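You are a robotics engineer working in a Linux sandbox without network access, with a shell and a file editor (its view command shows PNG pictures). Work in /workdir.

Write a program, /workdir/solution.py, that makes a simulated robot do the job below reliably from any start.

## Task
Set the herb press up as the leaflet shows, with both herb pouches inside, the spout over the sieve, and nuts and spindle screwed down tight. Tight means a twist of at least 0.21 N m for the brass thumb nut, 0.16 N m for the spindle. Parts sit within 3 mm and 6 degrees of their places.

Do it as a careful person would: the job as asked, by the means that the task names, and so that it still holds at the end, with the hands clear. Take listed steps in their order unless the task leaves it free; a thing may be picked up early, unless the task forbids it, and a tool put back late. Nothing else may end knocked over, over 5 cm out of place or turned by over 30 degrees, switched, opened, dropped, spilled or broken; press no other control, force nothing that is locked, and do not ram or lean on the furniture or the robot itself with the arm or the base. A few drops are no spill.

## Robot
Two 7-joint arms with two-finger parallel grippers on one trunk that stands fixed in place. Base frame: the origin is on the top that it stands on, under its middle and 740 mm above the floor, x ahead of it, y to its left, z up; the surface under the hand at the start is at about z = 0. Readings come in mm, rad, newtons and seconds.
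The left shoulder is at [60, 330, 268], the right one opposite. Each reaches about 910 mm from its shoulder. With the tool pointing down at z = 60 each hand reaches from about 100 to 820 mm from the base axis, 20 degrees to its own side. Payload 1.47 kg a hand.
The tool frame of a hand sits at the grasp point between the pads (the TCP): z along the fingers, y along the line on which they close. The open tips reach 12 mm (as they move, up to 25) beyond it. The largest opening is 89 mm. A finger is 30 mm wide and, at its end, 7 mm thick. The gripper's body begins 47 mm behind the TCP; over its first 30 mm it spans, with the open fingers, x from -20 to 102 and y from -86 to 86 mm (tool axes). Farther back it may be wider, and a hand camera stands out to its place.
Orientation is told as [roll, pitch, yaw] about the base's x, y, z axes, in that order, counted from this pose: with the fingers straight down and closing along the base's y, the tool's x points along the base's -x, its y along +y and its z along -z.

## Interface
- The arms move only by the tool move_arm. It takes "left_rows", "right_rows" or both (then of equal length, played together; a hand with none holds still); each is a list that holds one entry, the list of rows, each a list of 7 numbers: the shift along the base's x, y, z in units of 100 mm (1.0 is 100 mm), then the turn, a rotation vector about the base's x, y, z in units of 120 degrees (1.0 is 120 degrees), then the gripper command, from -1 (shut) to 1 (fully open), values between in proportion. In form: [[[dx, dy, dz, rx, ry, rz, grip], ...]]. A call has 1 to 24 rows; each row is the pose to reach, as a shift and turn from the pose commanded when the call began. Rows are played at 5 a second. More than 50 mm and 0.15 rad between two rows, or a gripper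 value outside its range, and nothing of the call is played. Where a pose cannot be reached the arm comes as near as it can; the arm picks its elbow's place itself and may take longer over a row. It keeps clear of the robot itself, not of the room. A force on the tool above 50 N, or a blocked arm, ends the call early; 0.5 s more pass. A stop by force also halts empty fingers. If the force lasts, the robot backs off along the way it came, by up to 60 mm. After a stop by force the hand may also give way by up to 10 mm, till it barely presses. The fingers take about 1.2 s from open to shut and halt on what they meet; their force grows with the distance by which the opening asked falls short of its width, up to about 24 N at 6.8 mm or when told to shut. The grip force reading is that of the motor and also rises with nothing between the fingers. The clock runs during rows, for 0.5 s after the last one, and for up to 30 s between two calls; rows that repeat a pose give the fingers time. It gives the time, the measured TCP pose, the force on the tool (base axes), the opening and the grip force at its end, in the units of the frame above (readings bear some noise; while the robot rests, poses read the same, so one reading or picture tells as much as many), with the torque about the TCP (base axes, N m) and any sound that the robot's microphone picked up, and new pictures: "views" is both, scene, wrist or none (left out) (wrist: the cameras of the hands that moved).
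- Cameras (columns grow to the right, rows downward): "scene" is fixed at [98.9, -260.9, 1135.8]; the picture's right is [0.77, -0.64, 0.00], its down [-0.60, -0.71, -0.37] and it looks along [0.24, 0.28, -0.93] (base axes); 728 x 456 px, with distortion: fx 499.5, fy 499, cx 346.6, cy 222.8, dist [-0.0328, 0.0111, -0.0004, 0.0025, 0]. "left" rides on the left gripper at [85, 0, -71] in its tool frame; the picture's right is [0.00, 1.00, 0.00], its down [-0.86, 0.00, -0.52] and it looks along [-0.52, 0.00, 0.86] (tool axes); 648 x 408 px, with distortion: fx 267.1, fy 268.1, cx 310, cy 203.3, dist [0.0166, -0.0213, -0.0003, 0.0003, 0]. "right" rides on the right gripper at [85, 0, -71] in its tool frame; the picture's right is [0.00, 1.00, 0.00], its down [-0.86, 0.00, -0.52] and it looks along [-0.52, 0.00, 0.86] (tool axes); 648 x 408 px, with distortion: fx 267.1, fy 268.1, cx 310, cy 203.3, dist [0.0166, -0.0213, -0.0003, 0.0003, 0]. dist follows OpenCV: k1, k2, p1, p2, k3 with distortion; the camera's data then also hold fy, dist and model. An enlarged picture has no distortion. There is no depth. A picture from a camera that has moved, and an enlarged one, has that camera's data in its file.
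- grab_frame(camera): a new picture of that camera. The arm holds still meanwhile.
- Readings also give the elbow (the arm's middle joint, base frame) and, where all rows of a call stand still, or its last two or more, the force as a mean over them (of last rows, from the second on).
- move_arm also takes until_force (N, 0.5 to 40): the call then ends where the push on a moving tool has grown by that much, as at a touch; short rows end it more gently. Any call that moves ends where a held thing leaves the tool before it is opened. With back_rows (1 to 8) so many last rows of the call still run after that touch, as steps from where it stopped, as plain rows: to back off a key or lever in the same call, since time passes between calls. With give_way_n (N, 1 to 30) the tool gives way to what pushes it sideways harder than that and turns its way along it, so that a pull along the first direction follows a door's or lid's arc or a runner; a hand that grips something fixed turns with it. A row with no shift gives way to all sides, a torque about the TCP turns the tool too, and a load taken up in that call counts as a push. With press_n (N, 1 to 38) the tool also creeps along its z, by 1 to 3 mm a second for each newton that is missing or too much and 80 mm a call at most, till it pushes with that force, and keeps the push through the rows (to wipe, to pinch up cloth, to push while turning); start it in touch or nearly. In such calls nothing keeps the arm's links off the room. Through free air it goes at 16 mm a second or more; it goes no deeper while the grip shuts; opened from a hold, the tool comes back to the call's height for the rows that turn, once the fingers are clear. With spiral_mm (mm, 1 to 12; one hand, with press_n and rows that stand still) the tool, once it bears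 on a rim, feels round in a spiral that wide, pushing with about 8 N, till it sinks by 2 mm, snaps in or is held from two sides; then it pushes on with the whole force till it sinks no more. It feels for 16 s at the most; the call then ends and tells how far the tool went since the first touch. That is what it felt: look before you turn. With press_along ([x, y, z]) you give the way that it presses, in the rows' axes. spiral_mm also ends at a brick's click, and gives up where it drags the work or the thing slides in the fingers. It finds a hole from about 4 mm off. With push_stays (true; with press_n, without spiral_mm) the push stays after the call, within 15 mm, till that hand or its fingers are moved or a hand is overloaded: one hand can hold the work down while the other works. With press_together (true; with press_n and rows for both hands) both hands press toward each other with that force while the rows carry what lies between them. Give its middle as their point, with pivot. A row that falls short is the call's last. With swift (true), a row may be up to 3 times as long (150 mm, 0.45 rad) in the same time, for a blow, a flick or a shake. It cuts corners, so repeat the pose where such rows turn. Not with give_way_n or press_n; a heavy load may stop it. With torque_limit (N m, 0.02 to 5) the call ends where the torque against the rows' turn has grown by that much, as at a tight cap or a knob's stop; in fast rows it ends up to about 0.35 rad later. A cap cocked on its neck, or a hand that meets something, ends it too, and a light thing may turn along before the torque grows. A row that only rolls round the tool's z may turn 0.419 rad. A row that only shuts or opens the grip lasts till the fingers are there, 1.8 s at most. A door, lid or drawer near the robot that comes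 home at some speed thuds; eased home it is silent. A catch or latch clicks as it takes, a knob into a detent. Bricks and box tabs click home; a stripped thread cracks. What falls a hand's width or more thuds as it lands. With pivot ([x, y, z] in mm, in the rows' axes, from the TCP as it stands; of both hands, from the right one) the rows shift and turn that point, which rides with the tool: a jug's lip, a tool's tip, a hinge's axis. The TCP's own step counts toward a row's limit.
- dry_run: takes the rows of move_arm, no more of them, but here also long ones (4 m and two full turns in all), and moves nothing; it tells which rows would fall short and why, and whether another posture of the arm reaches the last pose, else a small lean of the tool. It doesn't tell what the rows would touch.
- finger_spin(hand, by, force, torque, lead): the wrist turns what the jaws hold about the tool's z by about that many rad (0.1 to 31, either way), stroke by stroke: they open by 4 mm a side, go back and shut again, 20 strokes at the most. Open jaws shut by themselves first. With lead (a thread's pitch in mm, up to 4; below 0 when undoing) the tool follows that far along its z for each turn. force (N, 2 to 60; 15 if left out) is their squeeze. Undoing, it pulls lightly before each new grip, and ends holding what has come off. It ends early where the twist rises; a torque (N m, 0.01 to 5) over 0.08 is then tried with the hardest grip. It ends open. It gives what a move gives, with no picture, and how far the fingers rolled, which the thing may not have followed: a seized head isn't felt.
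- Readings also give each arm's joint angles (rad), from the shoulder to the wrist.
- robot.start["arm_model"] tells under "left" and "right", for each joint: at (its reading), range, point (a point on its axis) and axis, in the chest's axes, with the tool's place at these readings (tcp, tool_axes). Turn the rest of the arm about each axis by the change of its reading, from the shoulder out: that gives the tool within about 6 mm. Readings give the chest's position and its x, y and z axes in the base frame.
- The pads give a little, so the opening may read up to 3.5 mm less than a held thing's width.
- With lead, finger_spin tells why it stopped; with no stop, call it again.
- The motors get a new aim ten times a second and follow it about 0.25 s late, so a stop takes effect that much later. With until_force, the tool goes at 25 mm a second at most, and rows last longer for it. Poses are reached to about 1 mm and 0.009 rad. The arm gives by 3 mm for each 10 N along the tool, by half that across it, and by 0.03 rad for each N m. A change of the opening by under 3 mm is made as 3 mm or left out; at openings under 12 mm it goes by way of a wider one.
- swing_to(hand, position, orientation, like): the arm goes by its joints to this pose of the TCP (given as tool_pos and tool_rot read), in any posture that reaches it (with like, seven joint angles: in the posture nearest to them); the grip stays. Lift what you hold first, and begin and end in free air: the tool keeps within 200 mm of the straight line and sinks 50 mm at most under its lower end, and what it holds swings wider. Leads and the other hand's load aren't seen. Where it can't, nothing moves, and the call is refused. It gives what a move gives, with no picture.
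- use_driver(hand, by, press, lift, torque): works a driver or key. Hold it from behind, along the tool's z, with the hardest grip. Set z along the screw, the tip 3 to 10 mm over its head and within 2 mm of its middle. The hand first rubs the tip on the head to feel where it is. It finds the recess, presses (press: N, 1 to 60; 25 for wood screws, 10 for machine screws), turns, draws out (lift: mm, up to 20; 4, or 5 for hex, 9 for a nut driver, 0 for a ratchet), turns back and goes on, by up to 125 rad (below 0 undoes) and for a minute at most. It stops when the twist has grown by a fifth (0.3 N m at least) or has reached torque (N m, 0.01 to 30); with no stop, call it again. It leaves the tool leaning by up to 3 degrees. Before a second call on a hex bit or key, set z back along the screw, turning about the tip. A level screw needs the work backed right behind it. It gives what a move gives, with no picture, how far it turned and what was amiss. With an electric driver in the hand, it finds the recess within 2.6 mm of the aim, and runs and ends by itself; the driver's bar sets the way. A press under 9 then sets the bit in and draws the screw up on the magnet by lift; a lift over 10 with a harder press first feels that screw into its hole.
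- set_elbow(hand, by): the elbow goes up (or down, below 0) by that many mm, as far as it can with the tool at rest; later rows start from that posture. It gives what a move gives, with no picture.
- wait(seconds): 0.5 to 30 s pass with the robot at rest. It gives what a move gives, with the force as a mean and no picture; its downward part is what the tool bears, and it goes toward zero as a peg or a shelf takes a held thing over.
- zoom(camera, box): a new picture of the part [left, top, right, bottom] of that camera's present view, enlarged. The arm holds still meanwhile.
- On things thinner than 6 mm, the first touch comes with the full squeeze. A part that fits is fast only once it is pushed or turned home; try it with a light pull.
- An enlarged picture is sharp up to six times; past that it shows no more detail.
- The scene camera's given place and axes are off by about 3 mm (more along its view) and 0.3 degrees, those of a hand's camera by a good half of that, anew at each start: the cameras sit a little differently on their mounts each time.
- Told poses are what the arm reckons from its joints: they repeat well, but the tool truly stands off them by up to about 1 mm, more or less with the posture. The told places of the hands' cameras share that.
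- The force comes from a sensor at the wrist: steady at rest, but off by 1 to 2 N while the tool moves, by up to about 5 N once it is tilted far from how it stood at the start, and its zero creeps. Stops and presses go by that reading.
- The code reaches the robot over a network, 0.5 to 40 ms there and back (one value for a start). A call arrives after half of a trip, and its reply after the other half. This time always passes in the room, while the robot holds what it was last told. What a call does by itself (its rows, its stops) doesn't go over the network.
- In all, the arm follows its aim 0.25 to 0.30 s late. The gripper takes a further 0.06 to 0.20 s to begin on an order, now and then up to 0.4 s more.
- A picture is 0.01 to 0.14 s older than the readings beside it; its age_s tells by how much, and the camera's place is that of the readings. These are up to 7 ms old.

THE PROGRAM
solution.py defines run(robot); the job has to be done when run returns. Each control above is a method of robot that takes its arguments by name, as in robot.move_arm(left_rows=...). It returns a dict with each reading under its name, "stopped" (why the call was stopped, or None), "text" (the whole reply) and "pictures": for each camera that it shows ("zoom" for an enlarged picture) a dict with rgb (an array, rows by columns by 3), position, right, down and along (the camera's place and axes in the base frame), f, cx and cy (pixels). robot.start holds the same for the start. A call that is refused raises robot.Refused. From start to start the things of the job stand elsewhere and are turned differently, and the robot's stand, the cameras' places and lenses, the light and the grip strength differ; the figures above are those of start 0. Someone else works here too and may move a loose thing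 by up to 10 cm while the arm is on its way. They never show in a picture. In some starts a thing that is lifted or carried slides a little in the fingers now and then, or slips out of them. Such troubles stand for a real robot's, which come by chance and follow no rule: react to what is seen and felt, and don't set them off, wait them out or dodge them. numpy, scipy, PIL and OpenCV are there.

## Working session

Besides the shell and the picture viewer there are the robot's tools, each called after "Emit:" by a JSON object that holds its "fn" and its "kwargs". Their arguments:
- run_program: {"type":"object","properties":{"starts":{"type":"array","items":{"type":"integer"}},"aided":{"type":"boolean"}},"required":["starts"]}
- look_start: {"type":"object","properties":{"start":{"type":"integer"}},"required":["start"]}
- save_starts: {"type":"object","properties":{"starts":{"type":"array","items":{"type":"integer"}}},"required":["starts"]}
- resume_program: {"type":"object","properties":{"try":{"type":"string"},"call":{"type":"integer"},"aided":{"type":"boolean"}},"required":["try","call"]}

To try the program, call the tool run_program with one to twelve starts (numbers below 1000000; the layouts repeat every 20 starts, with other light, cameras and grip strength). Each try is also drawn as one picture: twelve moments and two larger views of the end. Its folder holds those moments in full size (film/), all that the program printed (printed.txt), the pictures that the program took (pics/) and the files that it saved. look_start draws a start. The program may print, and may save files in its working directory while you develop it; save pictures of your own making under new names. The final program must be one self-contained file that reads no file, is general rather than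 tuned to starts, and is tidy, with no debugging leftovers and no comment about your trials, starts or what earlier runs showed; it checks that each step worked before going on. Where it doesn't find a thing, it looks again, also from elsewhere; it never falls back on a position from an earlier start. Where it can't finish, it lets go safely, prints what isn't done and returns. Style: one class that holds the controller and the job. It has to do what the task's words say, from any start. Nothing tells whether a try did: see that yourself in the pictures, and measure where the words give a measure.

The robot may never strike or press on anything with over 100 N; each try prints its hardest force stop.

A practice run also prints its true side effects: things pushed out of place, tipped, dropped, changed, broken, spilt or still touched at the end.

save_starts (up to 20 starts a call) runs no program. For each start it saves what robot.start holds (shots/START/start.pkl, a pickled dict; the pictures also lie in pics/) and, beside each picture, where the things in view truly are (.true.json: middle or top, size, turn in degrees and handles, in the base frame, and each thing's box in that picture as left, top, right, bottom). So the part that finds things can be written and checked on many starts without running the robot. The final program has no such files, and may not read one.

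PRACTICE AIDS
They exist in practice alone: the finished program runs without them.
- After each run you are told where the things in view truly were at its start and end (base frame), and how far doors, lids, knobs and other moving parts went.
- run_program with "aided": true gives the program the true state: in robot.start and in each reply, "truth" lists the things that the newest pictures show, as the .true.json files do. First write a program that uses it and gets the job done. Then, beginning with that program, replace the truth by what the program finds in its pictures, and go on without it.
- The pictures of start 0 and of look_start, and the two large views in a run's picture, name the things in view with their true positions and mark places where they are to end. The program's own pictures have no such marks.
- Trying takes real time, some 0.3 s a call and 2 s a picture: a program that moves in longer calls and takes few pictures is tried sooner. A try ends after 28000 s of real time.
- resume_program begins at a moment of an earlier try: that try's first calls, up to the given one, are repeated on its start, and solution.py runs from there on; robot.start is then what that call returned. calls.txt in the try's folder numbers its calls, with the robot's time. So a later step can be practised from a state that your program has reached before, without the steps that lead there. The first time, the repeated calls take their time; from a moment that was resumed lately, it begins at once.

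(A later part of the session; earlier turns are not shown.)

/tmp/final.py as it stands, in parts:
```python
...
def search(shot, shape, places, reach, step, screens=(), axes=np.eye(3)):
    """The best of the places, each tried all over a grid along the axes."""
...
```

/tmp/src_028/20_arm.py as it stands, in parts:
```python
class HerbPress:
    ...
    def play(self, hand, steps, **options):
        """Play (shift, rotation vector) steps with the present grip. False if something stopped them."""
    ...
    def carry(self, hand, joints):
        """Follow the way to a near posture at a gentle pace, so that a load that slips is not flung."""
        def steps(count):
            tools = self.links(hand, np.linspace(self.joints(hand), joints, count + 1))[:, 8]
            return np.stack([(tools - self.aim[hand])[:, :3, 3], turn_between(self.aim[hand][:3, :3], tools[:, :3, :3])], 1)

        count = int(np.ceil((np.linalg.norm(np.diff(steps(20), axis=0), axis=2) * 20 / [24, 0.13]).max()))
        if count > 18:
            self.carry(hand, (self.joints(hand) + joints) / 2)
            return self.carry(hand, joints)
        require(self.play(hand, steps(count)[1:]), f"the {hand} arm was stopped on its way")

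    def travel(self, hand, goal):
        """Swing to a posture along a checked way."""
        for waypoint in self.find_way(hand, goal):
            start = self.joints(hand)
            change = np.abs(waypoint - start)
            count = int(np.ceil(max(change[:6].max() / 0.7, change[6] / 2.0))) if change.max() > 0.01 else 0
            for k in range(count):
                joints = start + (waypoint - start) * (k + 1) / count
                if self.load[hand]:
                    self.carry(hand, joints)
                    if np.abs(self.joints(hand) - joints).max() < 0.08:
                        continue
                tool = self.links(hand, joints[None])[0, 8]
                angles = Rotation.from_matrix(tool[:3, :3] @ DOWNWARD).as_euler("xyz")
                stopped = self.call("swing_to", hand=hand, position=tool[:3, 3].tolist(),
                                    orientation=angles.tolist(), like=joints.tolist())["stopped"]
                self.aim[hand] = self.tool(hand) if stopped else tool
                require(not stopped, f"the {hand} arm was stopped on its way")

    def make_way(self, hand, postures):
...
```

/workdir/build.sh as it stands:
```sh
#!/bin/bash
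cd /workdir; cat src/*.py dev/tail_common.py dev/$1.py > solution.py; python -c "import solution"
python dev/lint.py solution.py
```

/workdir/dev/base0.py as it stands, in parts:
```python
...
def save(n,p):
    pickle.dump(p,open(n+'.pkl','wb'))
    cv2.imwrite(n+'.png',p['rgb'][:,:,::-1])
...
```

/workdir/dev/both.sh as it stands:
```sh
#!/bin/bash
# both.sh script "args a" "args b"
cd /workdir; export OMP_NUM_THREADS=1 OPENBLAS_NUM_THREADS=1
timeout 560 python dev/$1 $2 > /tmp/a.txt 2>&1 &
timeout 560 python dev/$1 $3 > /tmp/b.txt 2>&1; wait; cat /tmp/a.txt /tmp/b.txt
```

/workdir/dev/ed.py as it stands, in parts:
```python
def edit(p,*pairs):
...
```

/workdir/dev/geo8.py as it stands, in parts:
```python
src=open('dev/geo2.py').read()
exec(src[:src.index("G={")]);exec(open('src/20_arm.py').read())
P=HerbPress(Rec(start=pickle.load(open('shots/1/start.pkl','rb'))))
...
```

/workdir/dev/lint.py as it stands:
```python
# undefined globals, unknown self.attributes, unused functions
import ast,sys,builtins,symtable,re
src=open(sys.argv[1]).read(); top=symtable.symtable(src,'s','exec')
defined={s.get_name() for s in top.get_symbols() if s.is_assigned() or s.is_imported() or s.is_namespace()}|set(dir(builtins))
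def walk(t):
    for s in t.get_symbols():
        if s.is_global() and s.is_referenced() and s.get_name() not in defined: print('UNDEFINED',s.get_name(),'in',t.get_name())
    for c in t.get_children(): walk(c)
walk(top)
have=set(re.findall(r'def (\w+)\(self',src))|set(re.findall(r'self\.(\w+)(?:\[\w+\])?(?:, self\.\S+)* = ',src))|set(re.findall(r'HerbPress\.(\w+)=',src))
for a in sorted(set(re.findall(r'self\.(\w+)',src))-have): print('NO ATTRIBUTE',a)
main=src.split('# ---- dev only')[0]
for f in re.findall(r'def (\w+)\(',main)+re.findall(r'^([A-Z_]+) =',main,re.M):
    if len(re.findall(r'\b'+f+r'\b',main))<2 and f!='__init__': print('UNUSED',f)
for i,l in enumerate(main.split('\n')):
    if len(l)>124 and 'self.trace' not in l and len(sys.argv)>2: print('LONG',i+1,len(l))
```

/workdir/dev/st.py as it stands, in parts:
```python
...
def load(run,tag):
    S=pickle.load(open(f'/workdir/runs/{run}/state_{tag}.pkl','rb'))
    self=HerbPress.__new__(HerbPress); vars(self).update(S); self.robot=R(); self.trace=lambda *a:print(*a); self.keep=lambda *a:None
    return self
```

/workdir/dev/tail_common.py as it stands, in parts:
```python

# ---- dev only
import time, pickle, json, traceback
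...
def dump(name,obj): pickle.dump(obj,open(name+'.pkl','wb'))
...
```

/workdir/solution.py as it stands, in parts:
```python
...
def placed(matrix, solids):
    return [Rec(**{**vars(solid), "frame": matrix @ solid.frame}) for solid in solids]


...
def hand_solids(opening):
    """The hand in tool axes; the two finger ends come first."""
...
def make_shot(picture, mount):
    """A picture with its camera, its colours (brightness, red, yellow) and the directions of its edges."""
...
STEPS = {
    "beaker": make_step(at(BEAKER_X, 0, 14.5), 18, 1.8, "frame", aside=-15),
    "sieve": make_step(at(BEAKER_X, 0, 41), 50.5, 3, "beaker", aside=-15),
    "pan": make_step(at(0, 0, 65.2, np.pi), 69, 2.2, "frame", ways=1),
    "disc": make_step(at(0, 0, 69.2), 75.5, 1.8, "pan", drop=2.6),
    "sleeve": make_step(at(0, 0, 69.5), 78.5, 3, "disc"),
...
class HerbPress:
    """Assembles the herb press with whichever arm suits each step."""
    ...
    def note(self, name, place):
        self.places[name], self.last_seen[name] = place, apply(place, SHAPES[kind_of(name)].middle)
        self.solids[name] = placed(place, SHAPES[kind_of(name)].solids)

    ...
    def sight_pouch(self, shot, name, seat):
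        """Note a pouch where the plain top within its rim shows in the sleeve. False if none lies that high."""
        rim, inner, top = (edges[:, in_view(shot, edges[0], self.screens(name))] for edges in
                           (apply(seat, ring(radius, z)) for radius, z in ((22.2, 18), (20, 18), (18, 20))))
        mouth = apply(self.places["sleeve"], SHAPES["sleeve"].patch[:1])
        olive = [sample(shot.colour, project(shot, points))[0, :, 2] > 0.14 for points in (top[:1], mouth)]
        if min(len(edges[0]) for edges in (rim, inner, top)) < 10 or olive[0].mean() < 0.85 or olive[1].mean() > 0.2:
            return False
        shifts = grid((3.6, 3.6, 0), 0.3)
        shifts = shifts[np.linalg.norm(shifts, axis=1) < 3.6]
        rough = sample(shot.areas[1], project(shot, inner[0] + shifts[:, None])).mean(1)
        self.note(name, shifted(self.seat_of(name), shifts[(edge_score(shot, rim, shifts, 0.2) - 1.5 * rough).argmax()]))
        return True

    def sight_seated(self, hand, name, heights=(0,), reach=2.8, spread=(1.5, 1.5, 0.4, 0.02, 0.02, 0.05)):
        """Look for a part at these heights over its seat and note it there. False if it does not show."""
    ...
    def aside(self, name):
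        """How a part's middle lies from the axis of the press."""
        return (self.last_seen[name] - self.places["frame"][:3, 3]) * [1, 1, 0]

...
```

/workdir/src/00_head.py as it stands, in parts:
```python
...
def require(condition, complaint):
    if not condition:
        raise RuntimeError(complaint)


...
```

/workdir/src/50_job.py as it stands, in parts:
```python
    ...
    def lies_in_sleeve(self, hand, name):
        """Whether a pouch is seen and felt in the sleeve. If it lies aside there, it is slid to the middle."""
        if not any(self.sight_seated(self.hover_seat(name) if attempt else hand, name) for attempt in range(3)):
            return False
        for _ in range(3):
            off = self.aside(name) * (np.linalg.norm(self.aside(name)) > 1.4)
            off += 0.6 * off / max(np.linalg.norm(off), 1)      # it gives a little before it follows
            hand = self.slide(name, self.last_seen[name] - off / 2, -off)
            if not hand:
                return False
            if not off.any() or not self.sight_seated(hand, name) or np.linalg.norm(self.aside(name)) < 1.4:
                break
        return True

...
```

View /workdir/runs/033_start104/film.png

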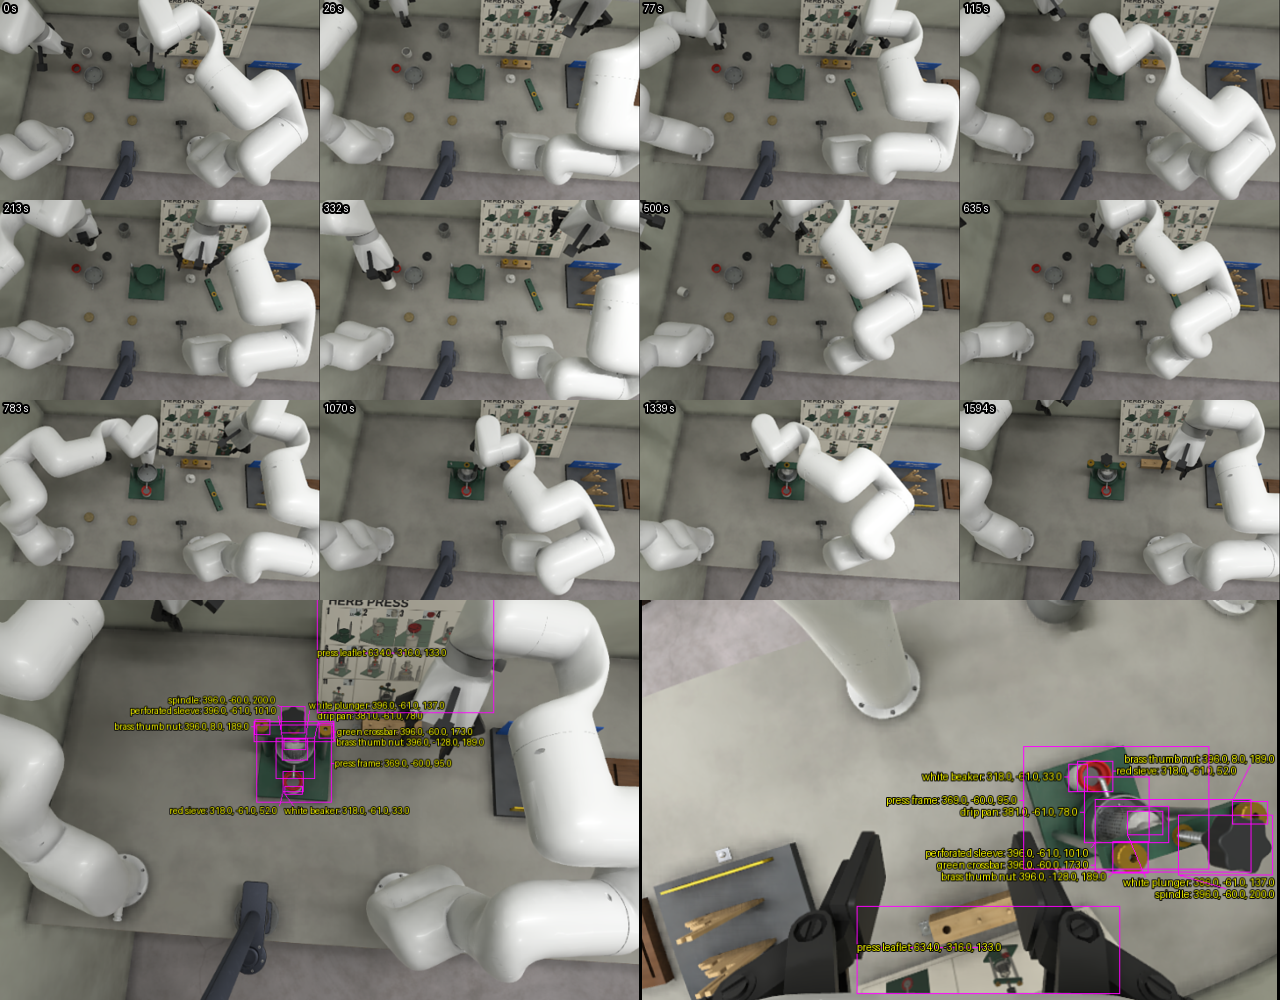

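```bash
cd /workdir && awk '$2>255 && $2<430' runs/033_start102/calls.txt | awk '{printf "%s:%s:%s ",$1,$2,substr($4,1,1)}'; echo; cat runs/033_start102/pics/003_zoom.json | head -c 600
```

```text
162:255.4:m 163:256.4:s 164:257.3:m 165:257.3:z 166:258.5:m 167:260.0:m 168:263.3:m 169:264.4:m 170:265.8:m 171:267.1:m 172:267.1:z 173:269.2:s 174:270.6:s 175:271.4:s 176:272.6:m 177:272.6:z 178:273.7:m 179:277.5:m 180:277.5:z 181:279.6:m 182:281.2:m 183:282.3:m 184:284.1:m 185:285.8:m 186:286.7:s 187:287.5:m 188:287.5:z 189:288.6:m 190:290.1:m 191:292.7:m 192:293.8:m 193:295.3:m 194:296.4:m 195:297.7:m 196:297.8:z 197:300.0:s 198:302.0:s 199:303.8:m 200:304.7:m 201:308.5:m 202:310.5:m 203:312.8:m 204:314.4:m 205:316.3:m 206:316.3:z 207:317.3:s 208:319.1:m 209:320.0:m 210:323.8:m 211:325.7:m 212:327.2:m 213:328.7:m 214:330.5:m 215:330.5:z 216:331.8:s 217:333.8:s 218:335.7:s 219:336.6:m 220:336.7:z 221:337.7:m 222:341.5:m 223:341.5:z 224:343.6:m 225:345.2:m 226:347.3:m 227:350.0:m 228:350.9:s 229:352.1:m 230:352.1:z 231:353.2:m 232:354.7:m 233:357.3:m 234:358.4:m 235:359.9:m 236:361.2:m 237:362.5:m 238:362.6:z 239:364.2:s 240:365.9:m 241:366.9:m 242:369.9:m 243:372.0:m 244:373.5:m 245:375.0:m 246:376.9:m 247:376.9:z 248:378.2:s 249:379.8:s 250:380.9:s 251:382.3:s 252:383.7:s 253:385.1:m 254:385.1:z 255:386.1:m 256:390.1:m 257:390.1:z 258:391.7:m 259:393.2:m 260:396.6:m 261:397.8:s 262:400.7:m 263:402.2:s 264:403.5:m 265:403.5:z 266:404.6:m 267:406.1:m 268:410.3:m 269:411.4:m 270:412.8:m 271:414.1:m 272:414.1:z 273:416.7:s 274:418.8:s 275:421.3:s 276:423.3:s 277:425.2:s 278:426.5:m 279:426.6:z 280:427.6:m 
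{"position": [283.3, -193.6, 450.5], "right": [0.4351, 0.9003, 0.0037], "down": [0.7714, -0.3749, 0.5142], "along": [0.4643, -0.2209, -0.8576], "f": 378.7, "cx": 74.0, "cy": 325.6, "age_s": 0.039}
```

```bash
cd /workdir && cat > dev/pics.py <<'EOF'
import sys,cv2,numpy as np
opt=dict(a.split('=') for a in sys.argv[1:] if '=' in a); ims=[]; w=int(opt.get('w',640)); cols=int(opt.get('cols',3))
for a in sys.argv[1:]:
    if ':' not in a: continue
    run,ids=a.split(':')
    for i in ids.split(','):
        im=cv2.imread(f'/workdir/runs/{run}/pics/{int(i):03d}_zoom.png'); im=cv2.resize(im,(w,int(w*.63)),interpolation=cv2.INTER_CUBIC); cv2.putText(im,run[-3:]+':'+i,(5,24),0,.8,(0,255,255),2); ims.append(im)
while len(ims)%cols: ims.append(ims[0]*0)
cv2.imwrite('/workdir/dev/a.png',np.vstack([np.hstack(ims[i:i+cols]) for i in range(0,len(ims),cols)]))
EOF
python dev/pics.py 033_start102:188,196,206,215,230,238,247,265,272
```

```text
[ WARN:0@0.008] global loadsave.cpp:275 findDecoder imread_('/workdir/runs/033_start102/pics/188_zoom.png'): can't open/read file: check file path/integrity
Traceback (most recent call last):
  File "/workdir/dev/pics.py", line 7, in <module>
    im=cv2.imread(f'/workdir/runs/{run}/pics/{int(i):03d}_zoom.png'); im=cv2.resize(im,(w,int(w*.63)),interpolation=cv2.INTER_CUBIC); cv2.putText(im,run[-3:]+':'+i,(5,24),0,.8,(0,255,255),2); ims.append(im)
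                                                                         ~~~~~~~~~~^^^^^^^^^^^^^^^^^^^^^^^^^^^^^^^^^^^^^^^^^^^^^^^^^
cv2.error: OpenCV(4.12.0) /io/opencv/modules/imgproc/src/resize.cpp:4208: error: (-215:Assertion failed) !ssize.empty() in function 'resize'
```

View /workdir/dev/a.png

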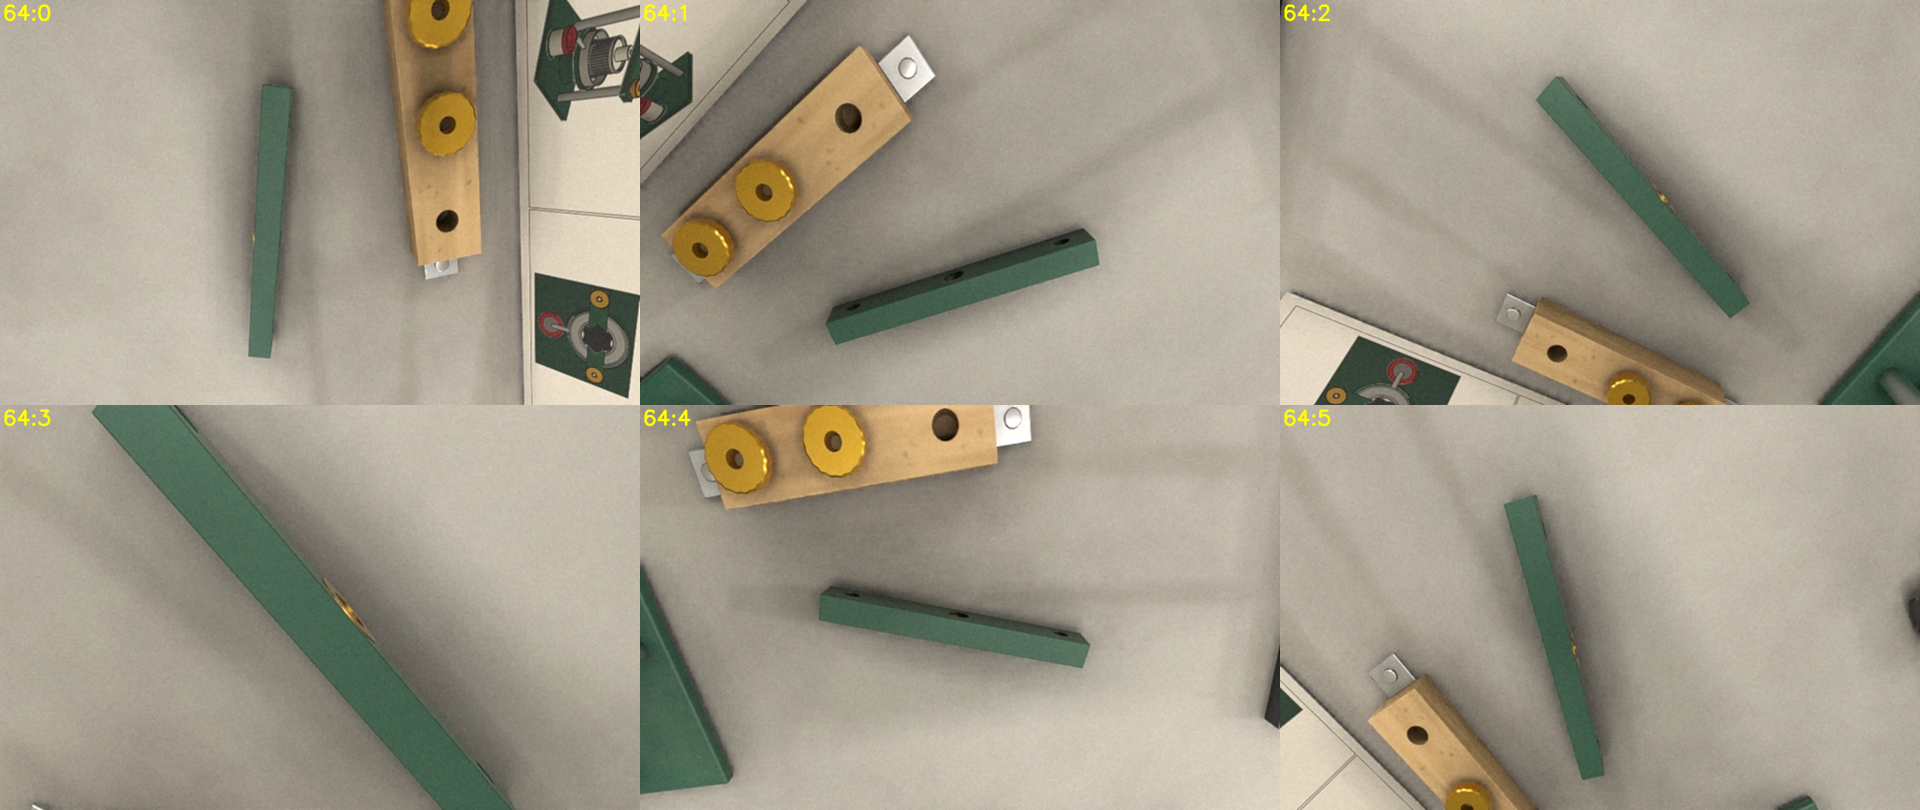

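```bash
cd /workdir && python - <<'EOF'
s=open('/workdir/dev/pics.py').read()
s=s.replace("    for i in ids.split(','):\n","    import glob; Z=[l.split()[0] for l in open(f'/workdir/runs/{run}/calls.txt') if l.split()[-1]=='zoom']; P=sorted(glob.glob(f'/workdir/runs/{run}/pics/*_zoom.png')); assert len(Z)==len(P),(len(Z),len(P)); M=dict(zip(Z,P))\n    for i in ids.split(','):\n").replace("f'/workdir/runs/{run}/pics/{int(i):03d}_zoom.png'","M[i]")
open('/workdir/dev/pics.py','w').write(s)
EOF
python dev/pics.py 033_start102:188,196,206,215,230,238,247,265,272 && echo ok
```

```text
ok
```

View /workdir/dev/a.png

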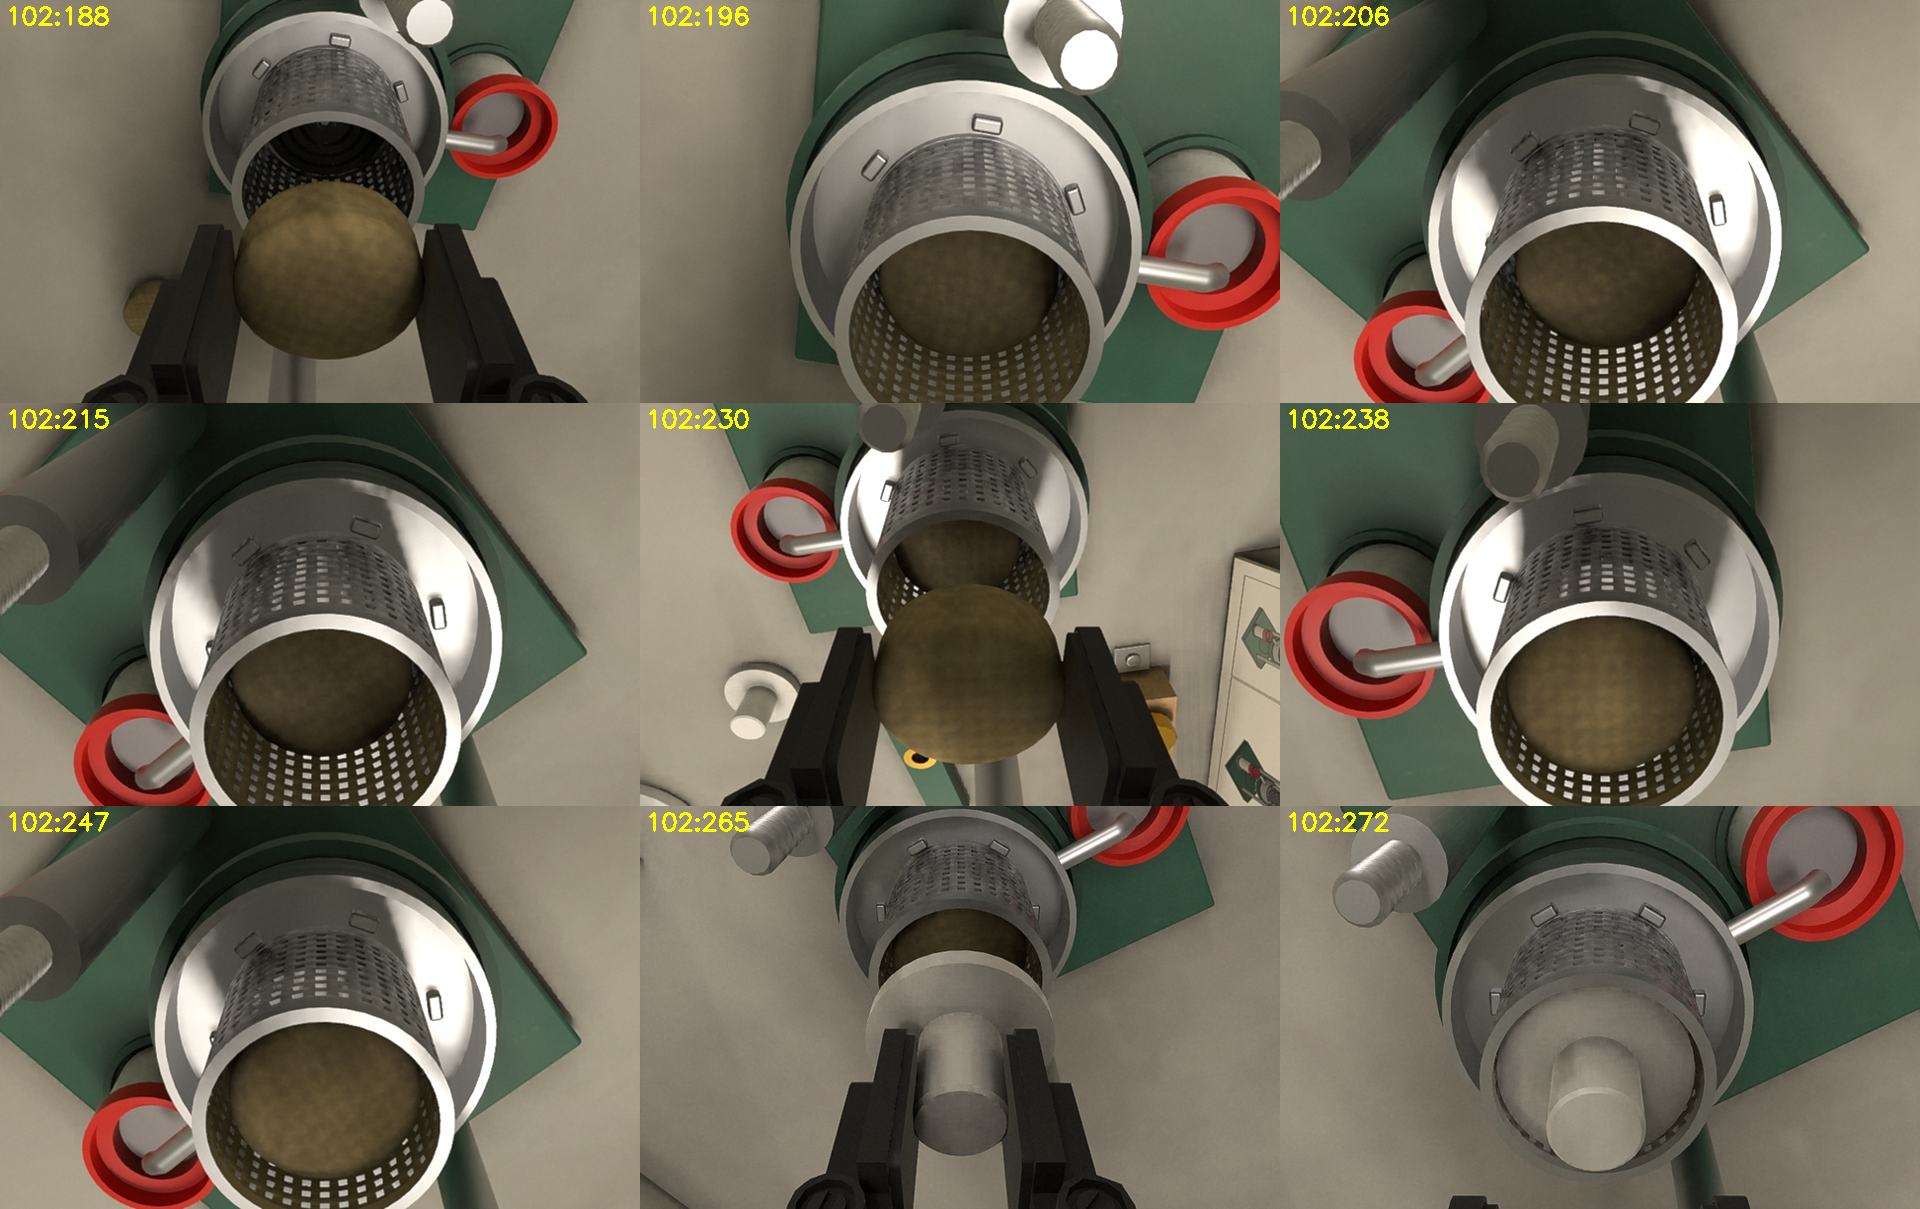

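```bash
cd /workdir && cat > dev/pc1.py <<'EOF'
import sys,pickle,glob,numpy as np,re
np.set_printoptions(precision=1,suppress=True,linewidth=200)
for f in sorted(glob.glob(f'/workdir/runs/{sys.argv[1]}_*/kept.pkl')):
    K=pickle.load(open(f,'rb')); L=open(f.replace('kept.pkl','log.txt')).read()
    F=[t for d in K for t in (d['truth'] or []) if 'frame' in t['name']]
    if not F: continue
    ax=np.array(F[0]['centre'][:2])+[27,0]; out=[]; last=None
    for i,d in enumerate(K):
        P={('p1' if t['centre'][2]<99 else 'p2'):tuple((np.array(t['centre'][:2])-ax).astype(int).tolist()) for t in d['truth'] or [] if 'pouch' in t['name'] and 80<t['centre'][2]<115 and np.hypot(*(np.array(t['centre'][:2])-ax))<8}
        m=re.search(r'\[shot %d \]\n(?:(?!.*\[shot).*\n){0,3}?\d+ +seated pouch (\d) \[(.*)\]'%i,L)
        if m: out.append(f"E{m[1]}{np.array(m[2].split(),float)} T{P}")
        elif P and any(last is None or k in last and last[k]!=v for k,v in P.items()): out.append(f"@{d['t']:.0f}{P}")
        if P: last={**(last or {}),**P}
    print(f.split('/')[3],' '.join(out).replace("'","").replace(', ',',').replace(': ',''),flush=True); del K
EOF
dev/both.sh pc1.py 024 026 | cut -c1-520
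```

```text
Traceback (most recent call last):
  File "/workdir/dev/pc1.py", line 5, in <module>
    F=[t for d in K for t in (d['truth'] or []) if 'frame' in t['name']]
                              ~^^^^^^^^^
KeyError: 'truth'
026_start52 E1[-2.2  2.2] T{p1(-3,2)} E1[-0.4 -1.1] T{p1(-1,-1)} E2[ 2.  -1.4] T{p1(-1,-2),p2(2,-1)} E2[-0.4  0.1] T{p1(-1,-2),p2(0,1)} @561{p1(-1,-2),p2(0,0)}
026_start53 E1[-0.7  0.2] T{p1(0,1)} E2[-2.8  1.7] T{p1(-1,1),p2(-3,2)} E2[ 0.2 -0.1] T{p1(0,0),p2(0,1)} @673{p1(0,0),p2(-1,1)}
026_start54 
026_start55 E1[3.  2.8] T{p1(3,3)} E1[ 0.  -0.5] T{p1(0,0)} E2[2.1 1. ] T{p1(0,0)} @369{p1(3,1)}
026_start56 
026_start57 E1[-2.  -0.6] T{p1(-2,-1)} E1[ 1.  -0.6] T{p1(0,0)} E2[-1.4  0.6] T{p2(-2,0),p1(0,0)} E2[-0.5  0.3] T{p2(-1,-1),p1(1,0)} @601{p2(-2,0),p1(1,0)} @729{p2(-2,-1)}
026_start58 E1[ 0.2 -0.9] T{p1(0,-2)} E2[-2.2 -0.3] T{p1(-1,-1),p2(-3,-1)} E2[-0.7  0.3] T{p1(-1,-1),p2(-1,0)}
026_start59 
026_start60 E1[-1.  -2.2] T{p1(-1,-2)} E1[-0.4  1.1] T{p1(0,2)} E2[-1.   0.5] T{p1(0,2),p2(-1,2)}
026_start61 E1[0.4 1.3] T{p1(0,1)} E2[ 1.9 -1.4] T{p2(2,-2),p1(0,1)} E2[0.4 0.1] T{p2(1,0),p1(0,1)}
026_start62 E1[ 2.6 -1.1] T{p1(3,-1)} E1[0.8 0.1] T{p1(0,0)} @970{p1(0,1)} @1050{p1(1,1)} E2[-1.6  1. ] T{p2(-2,0),p1(0,1)} E2[-0.7 -1.1] T{p2(0,-2),p1(1,0)}
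026_start63 
```

```bash
cd /workdir && cat > dev/pc2.py <<'EOF'
import sys,pickle,glob,numpy as np,re
rows=[]
for f in sorted(glob.glob(f'/workdir/runs/{sys.argv[1]}_*/kept.pkl')):
    K=pickle.load(open(f,'rb')); L=open(f.replace('kept.pkl','log.txt')).read()
    F=[t for d in K for t in (d.get('truth') or []) if 'frame' in t['name']]
    if not F: continue
    ax=np.array(F[0]['centre'][:2])+[27,0]
    for i,d in enumerate(K):
        P={('1' if t['centre'][2]<99 else '2'):(np.array(t['centre'][:2])-ax) for t in d['truth'] or [] if 'pouch' in t['name'] and 80<t['centre'][2]<115 and np.hypot(*(np.array(t['centre'][:2])-ax))<8}
        m=re.search(r'\[shot %d \]\n(?:(?!.*\[shot).*\n){0,3}?\d+ +seated pouch (\d) \[(.*)\]'%i,L)
        if m and m[1] in P:
            e=np.array(m[2].split(),float)-P[m[1]]; u=np.array(d['pic']['position'][:2])-ax; u/=np.linalg.norm(u)
            rows.append((int(m[1]),e@u,e@[-u[1],u[0]],P[m[1]]@u,*e))
    del K
np.save(f'/tmp/pc{sys.argv[1]}.npy',rows)
EOF
dev/both.sh pc2.py 026 027; python - <<'EOF'
import numpy as np
np.set_printoptions(precision=2,suppress=True)
R=np.vstack([np.load(f'/tmp/pc{k}.npy') for k in ('026','027')])
for p in (1,2):
    r=R[R[:,0]==p]; print(p,len(r),'toward cam',r[:,1].mean().round(2),r[:,1].std().round(2),'side',r[:,2].mean().round(2),r[:,2].std().round(2),'slope',np.polyfit(r[:,3],r[:,1],1),'xy',r[:,4:].mean(0)); print(np.sort(r[:,1]))
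EOF
```

```text
1 16 toward cam 0.34 0.47 side -0.21 0.7 slope [-0.1  0.3] xy [ 0.08 -0.17]
[-0.98 -0.33  0.15  0.19  0.23  0.24  0.31  0.34  0.34  0.39  0.49  0.58
  0.6   0.87  0.93  1.05]
2 19 toward cam 0.87 0.6 side 0.08 0.59 slope [-0.27  0.67] xy [-0.07  0.2 ]
[-0.14  0.11  0.12  0.16  0.36  0.37  0.56  0.81  0.83  0.94  0.94  1.05
  1.1   1.15  1.31  1.48  1.64  1.75  2.06]
```

```bash
cd /workdir && ./build.sh t_job && cp solution.py /tmp/devsol.py && cp /tmp/final_033.py solution.py && cat > dev/pc3.py <<'EOF'
import sys,pickle,glob,numpy as np,re
rows=[]
for f in sorted(glob.glob(f'/workdir/runs/{sys.argv[1]}_*/kept.pkl')):
    K=pickle.load(open(f,'rb')); L=open(f.replace('kept.pkl','log.txt')).read()
    F=[t for d in K for t in (d.get('truth') or []) if 'frame' in t['name']]
    if not F: continue
    ax=np.array(F[0]['centre'][:2])+[27,0]
    for i,d in enumerate(K):
        P={('1' if t['centre'][2]<99 else '2'):(np.array(t['centre'][:2])-ax) for t in d['truth'] or [] if 'pouch' in t['name'] and 80<t['centre'][2]<115 and np.hypot(*(np.array(t['centre'][:2])-ax))<8}
        m=re.search(r'\[shot %d \]\n(?:(?!.*\[shot).*\n){0,3}?\d+ +seated pouch (\d) \[(.*)\]'%i,L)
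        if m and m[1] in P: rows.append((d,'pouch '+m[1],P[m[1]],ax))
    del K
pickle.dump(rows,open(f'/tmp/pc{sys.argv[1]}.pkl','wb'))
EOF
dev/both.sh pc3.py 026 027; cat > dev/pc4.py <<'EOF'
import sys,pickle,numpy as np
src=open('/tmp/devsol.py').read().split('# ---- dev only')[0]
rows=sum((pickle.load(open(f'/tmp/pc{k}.pkl','rb')) for k in ('026','027')),[])
cache={}
for var in sys.argv[1:]:
    r,z,ri,w=var.split(',')
    G={}; exec(src.replace('((22.2, 18), (20, 18), (18, 20))',f'(({r}, {z}), ({ri}, {z}), (18, 20))').replace('- 1.5 * rough',f'- {w} * rough'),G); globals().update({k:v for k,v in G.items() if k[0]!='_'})
    out=[]
    for j,(d,name,T,ax) in enumerate(rows):
        self=HerbPress.__new__(HerbPress); self.trace=self.keep=lambda *a:None
        self.places={}; self.last_seen={}; self.solids={}; self.propped=set(); self.in_press=list(STEPS)[:list(STEPS).index(name)]
        for n,P in d['places'].items(): self.note(n,P)
        if j not in cache: s=make_shot(d['pic'],d['mount']); s.screens=placed(d['tool'],hand_solids(d['w'])[:-2]); cache[j]=s
        self.look=lambda *a:cache[j]
        if not self.sight_seated('left',name): continue
        e=self.aside(name)[:2]-T; u=np.array(d['pic']['position'][:2])-ax; u/=np.linalg.norm(u)
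        out.append((int(name[-1]),e@u,e@[-u[1],u[0]],np.hypot(*e)))
    R=np.array(out); print(var,len(R),*[f"p{p}: {R[R[:,0]==p,1].mean():.2f}±{R[R[:,0]==p,1].std():.2f} side {R[R[:,0]==p,2].std():.2f}" for p in (1,2)],'rms',np.sqrt((R[:,3]**2).mean()).round(2),'max',R[:,3].max().round(2),flush=True)
EOF
dev/both.sh pc4.py "22.2,18,20,1.5 22.2,17,20,1.5 22.2,16,20,1.5 21.7,18,19.5,1.5 21.7,17,19.5,1.5 22.6,16,20.4,1.5" "22.2,17,20,0.7 22.2,18,20,0.7 22.2,17,19,1.5 22.6,15,20.4,1.5 21.7,17,19,1 22.2,16,20,3"
```

```text
22.2,18,20,1.5 35 p1: 0.36±0.51 side 0.70 p2: 0.87±0.60 side 0.59 rms 1.11 max 2.19
22.2,17,20,1.5 35 p1: -0.29±0.40 side 0.67 p2: 0.25±0.65 side 0.66 rms 0.92 max 2.01
22.2,16,20,1.5 35 p1: -0.85±0.52 side 0.70 p2: -0.46±0.66 side 0.71 rms 1.15 max 2.32
21.7,18,19.5,1.5 35 p1: -0.30±0.50 side 0.53 p2: 0.38±0.54 side 0.64 rms 0.88 max 1.89
21.7,17,19.5,1.5 35 p1: -0.79±0.55 side 0.47 p2: -0.23±0.55 side 0.70 rms 1.0 max 2.07
22.6,16,20.4,1.5 35 p1: -0.53±0.53 side 0.60 p2: -0.22±0.60 side 0.54 rms 0.91 max 2.04
22.2,17,20,0.7 35 p1: -0.32±0.46 side 0.66 p2: 0.25±0.65 side 0.66 rms 0.94 max 2.01
22.2,18,20,0.7 35 p1: 0.34±0.52 side 0.69 p2: 0.89±0.60 side 0.59 rms 1.11 max 2.19
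22.2,17,19,1.5 35 p1: -0.60±0.70 side 0.70 p2: 0.17±0.66 side 0.65 rms 1.08 max 2.4
22.6,15,20.4,1.5 35 p1: -0.98±0.65 side 0.59 p2: -0.81±0.56 side 0.49 rms 1.21 max 2.33
21.7,17,19,1 35 p1: -0.97±0.71 side 0.76 p2: -0.38±0.74 side 0.75 rms 1.27 max 3.3
22.2,16,20,3 35 p1: -0.70±0.60 side 0.65 p2: -0.46±0.66 side 0.71 rms 1.11 max 2.1
```

```bash
cd /workdir && cat > /tmp/e.py <<'EOF'
exec(open('/workdir/dev/ed.py').read())
edit('src/40_sight.py',('((22.2, 18), (20, 18), (18, 20))','((21.7, 18), (19.5, 18), (18, 20))'))
edit('src/50_job.py',('(np.linalg.norm(self.aside(name)) > 1.4)','(np.linalg.norm(self.aside(name)) > 1.1)'),
('np.linalg.norm(self.aside(name)) < 1.4:','np.linalg.norm(self.aside(name)) < 1.1:'))
edit('src/20_arm.py',
('''        require(self.play(hand, steps(count)[1:]), f"the {hand} arm was stopped on its way")
''','''        if not self.play(hand, steps(count)[1:]):
            raise RuntimeError(f"the {hand} arm was {self.reading['stopped']}")
'''),
('''                require(not stopped, f"the {hand} arm was stopped on its way")
''','''                require(not stopped, f"the {hand} arm was {stopped}")
'''))
EOF
python /tmp/e.py; grep -h "call swing_to" runs/0[12]*/log.txt | cut -c1-200 | head -3; awk '$2>108 && $2<640 && $4=="zoom"' runs/033_start104/calls.txt | awk '{printf "%s:%d ",$1,$2}'; ls runs/033_start104/film
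```

```text
152   call swing_to stopped (right hand): the force on the tool passed its limit at 50 N (the readings are from after the stop); the commanded pose is now the measured one
215   call swing_to stopped (right hand): the held thing left the tool; the commanded pose is now the measured one
294   call swing_to stopped (left hand): the held thing left the tool; the commanded pose is now the measured one
62:108 64:110 66:112 67:112 69:115 74:126 77:132 79:164 80:164 82:167 83:167 85:168 86:168 88:170 89:170 92:202 97:210 101:215 105:251 109:257 112:261 115:294 116:294 118:297 119:297 121:298 122:298 124:299 125:300 130:336 135:344 138:348 141:384 142:384 144:387 145:387 147:388 148:388 151:392 152:392 156:426 158:430 160:433 162:462 166:467 170:472 173:501 174:501 176:502 177:503 179:504 180:504 182:505 183:505 185:538 188:541 193:550 194:558 201:572 204:577 211:587 222:608 225:612 229:619 230:629 00_0s.png
01_26s.png
02_77s.png
03_115s.png
04_213s.png
05_332s.png
06_500s.png
07_635s.png
08_783s.png
09_1070s.png
10_1339s.png
11_1594s.png
```

```bash
cd /workdir && python dev/pics.py 033_start104:62,64,69,74,79,80,82,83,85,86,88,89,92,97,101,105,109,112,182,183 cols=5 w=400 && echo ok
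```

```text
ok
```

View /workdir/dev/a.png

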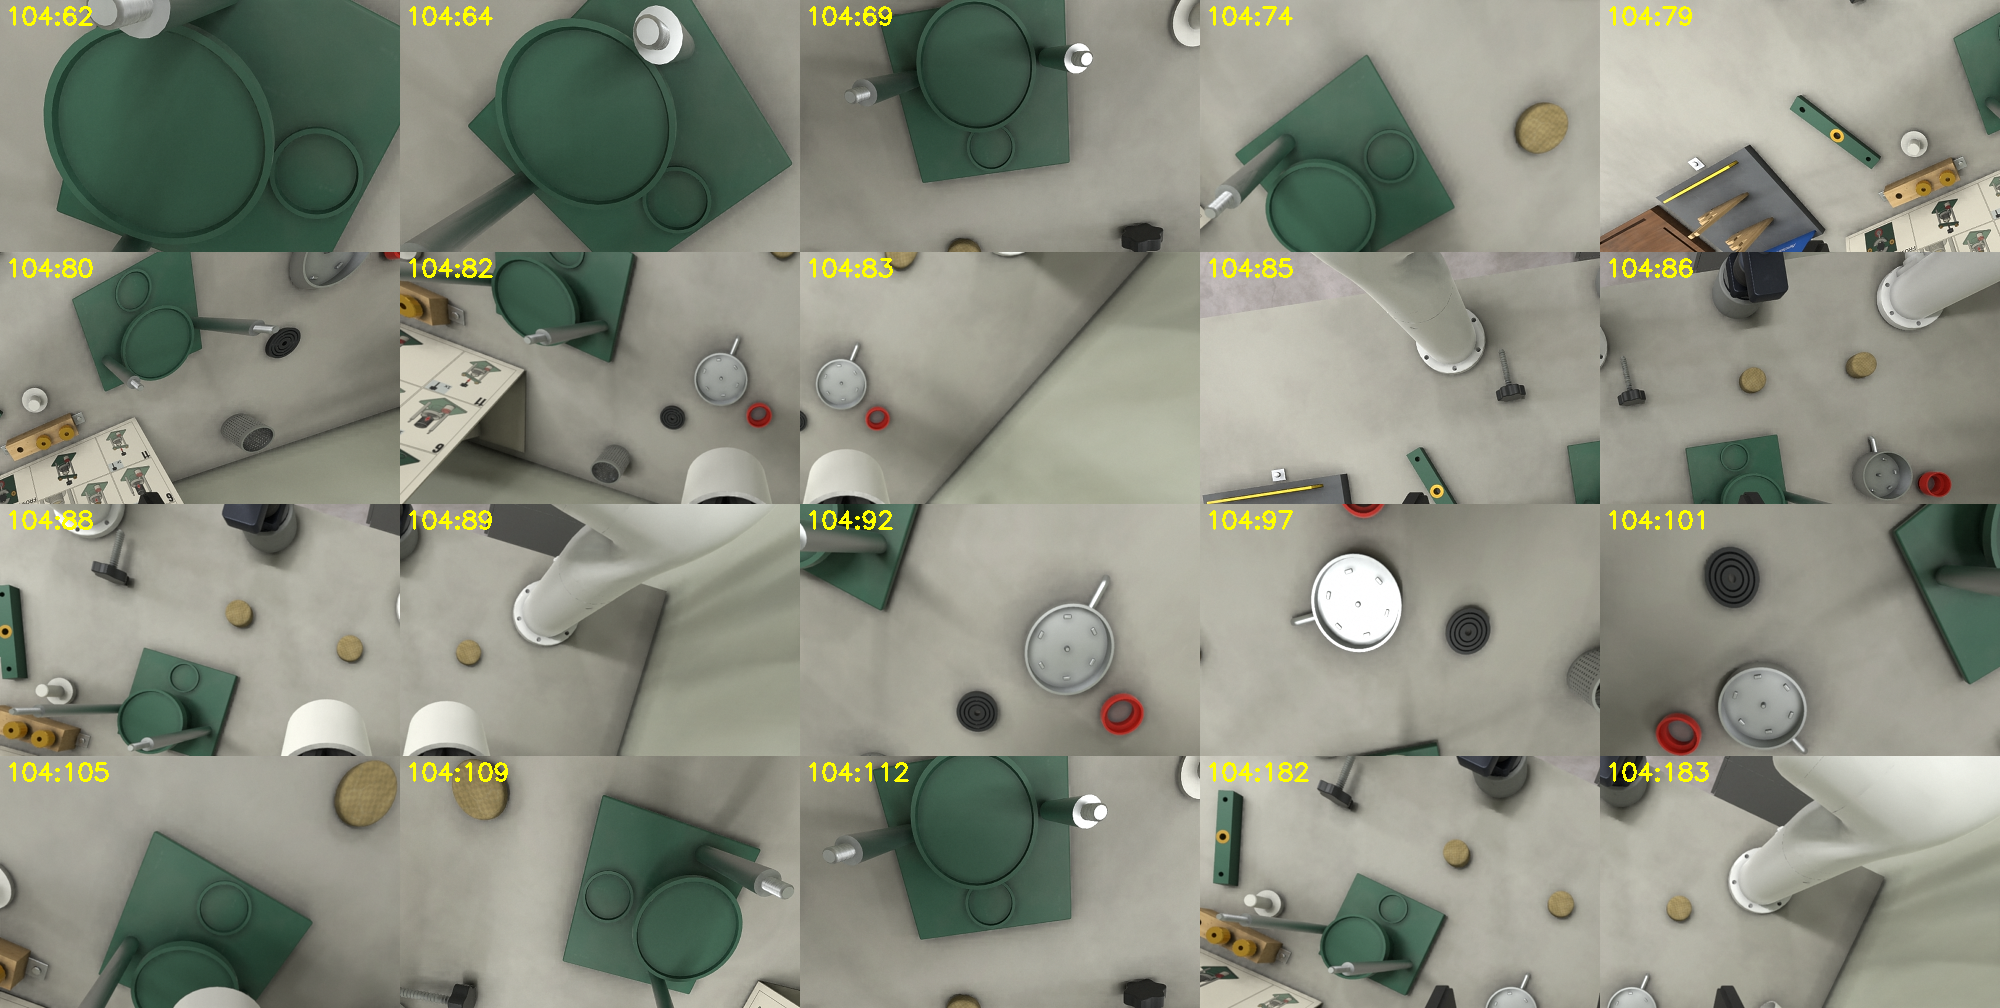

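```bash
cd /workdir && awk '$1>32 && $1<70' runs/033_start104/calls.txt | awk '{printf "%s:%s:%s ",$1,$2,$4}'; Z=$(awk '$1>32 && $1<62 && $4=="zoom"{printf "%s,",$1}' runs/033_start104/calls.txt); python dev/pics.py 033_start104:${Z}82,88,118,119,124,144,147,151,152,176 cols=4 w=480 && echo ok
```

```text
33:36.7:swing_to 34:36.7:zoom 35:62.9:swing_to 36:65.0:swing_to 37:66.6:move_arm 38:66.6:zoom 39:67.7:move_arm 40:71.6:move_arm 41:71.6:zoom 42:73.8:move_arm 43:75.4:move_arm 44:76.7:move_arm 45:80.5:move_arm 46:81.3:swing_to 47:84.3:move_arm 48:87.3:move_arm 49:88.4:move_arm 50:88.4:zoom 51:89.7:move_arm 52:91.2:move_arm 53:93.8:move_arm 54:95.3:wait 55:97.1:move_arm 56:98.0:move_arm 57:101.1:move_arm 58:102.4:swing_to 59:104.5:swing_to 60:106.1:swing_to 61:108.3:swing_to 62:108.3:zoom 63:110.8:swing_to 64:110.8:zoom 65:112.6:swing_to 66:112.6:zoom 67:112.9:zoom 68:115.3:swing_to 69:115.4:zoom ok
```

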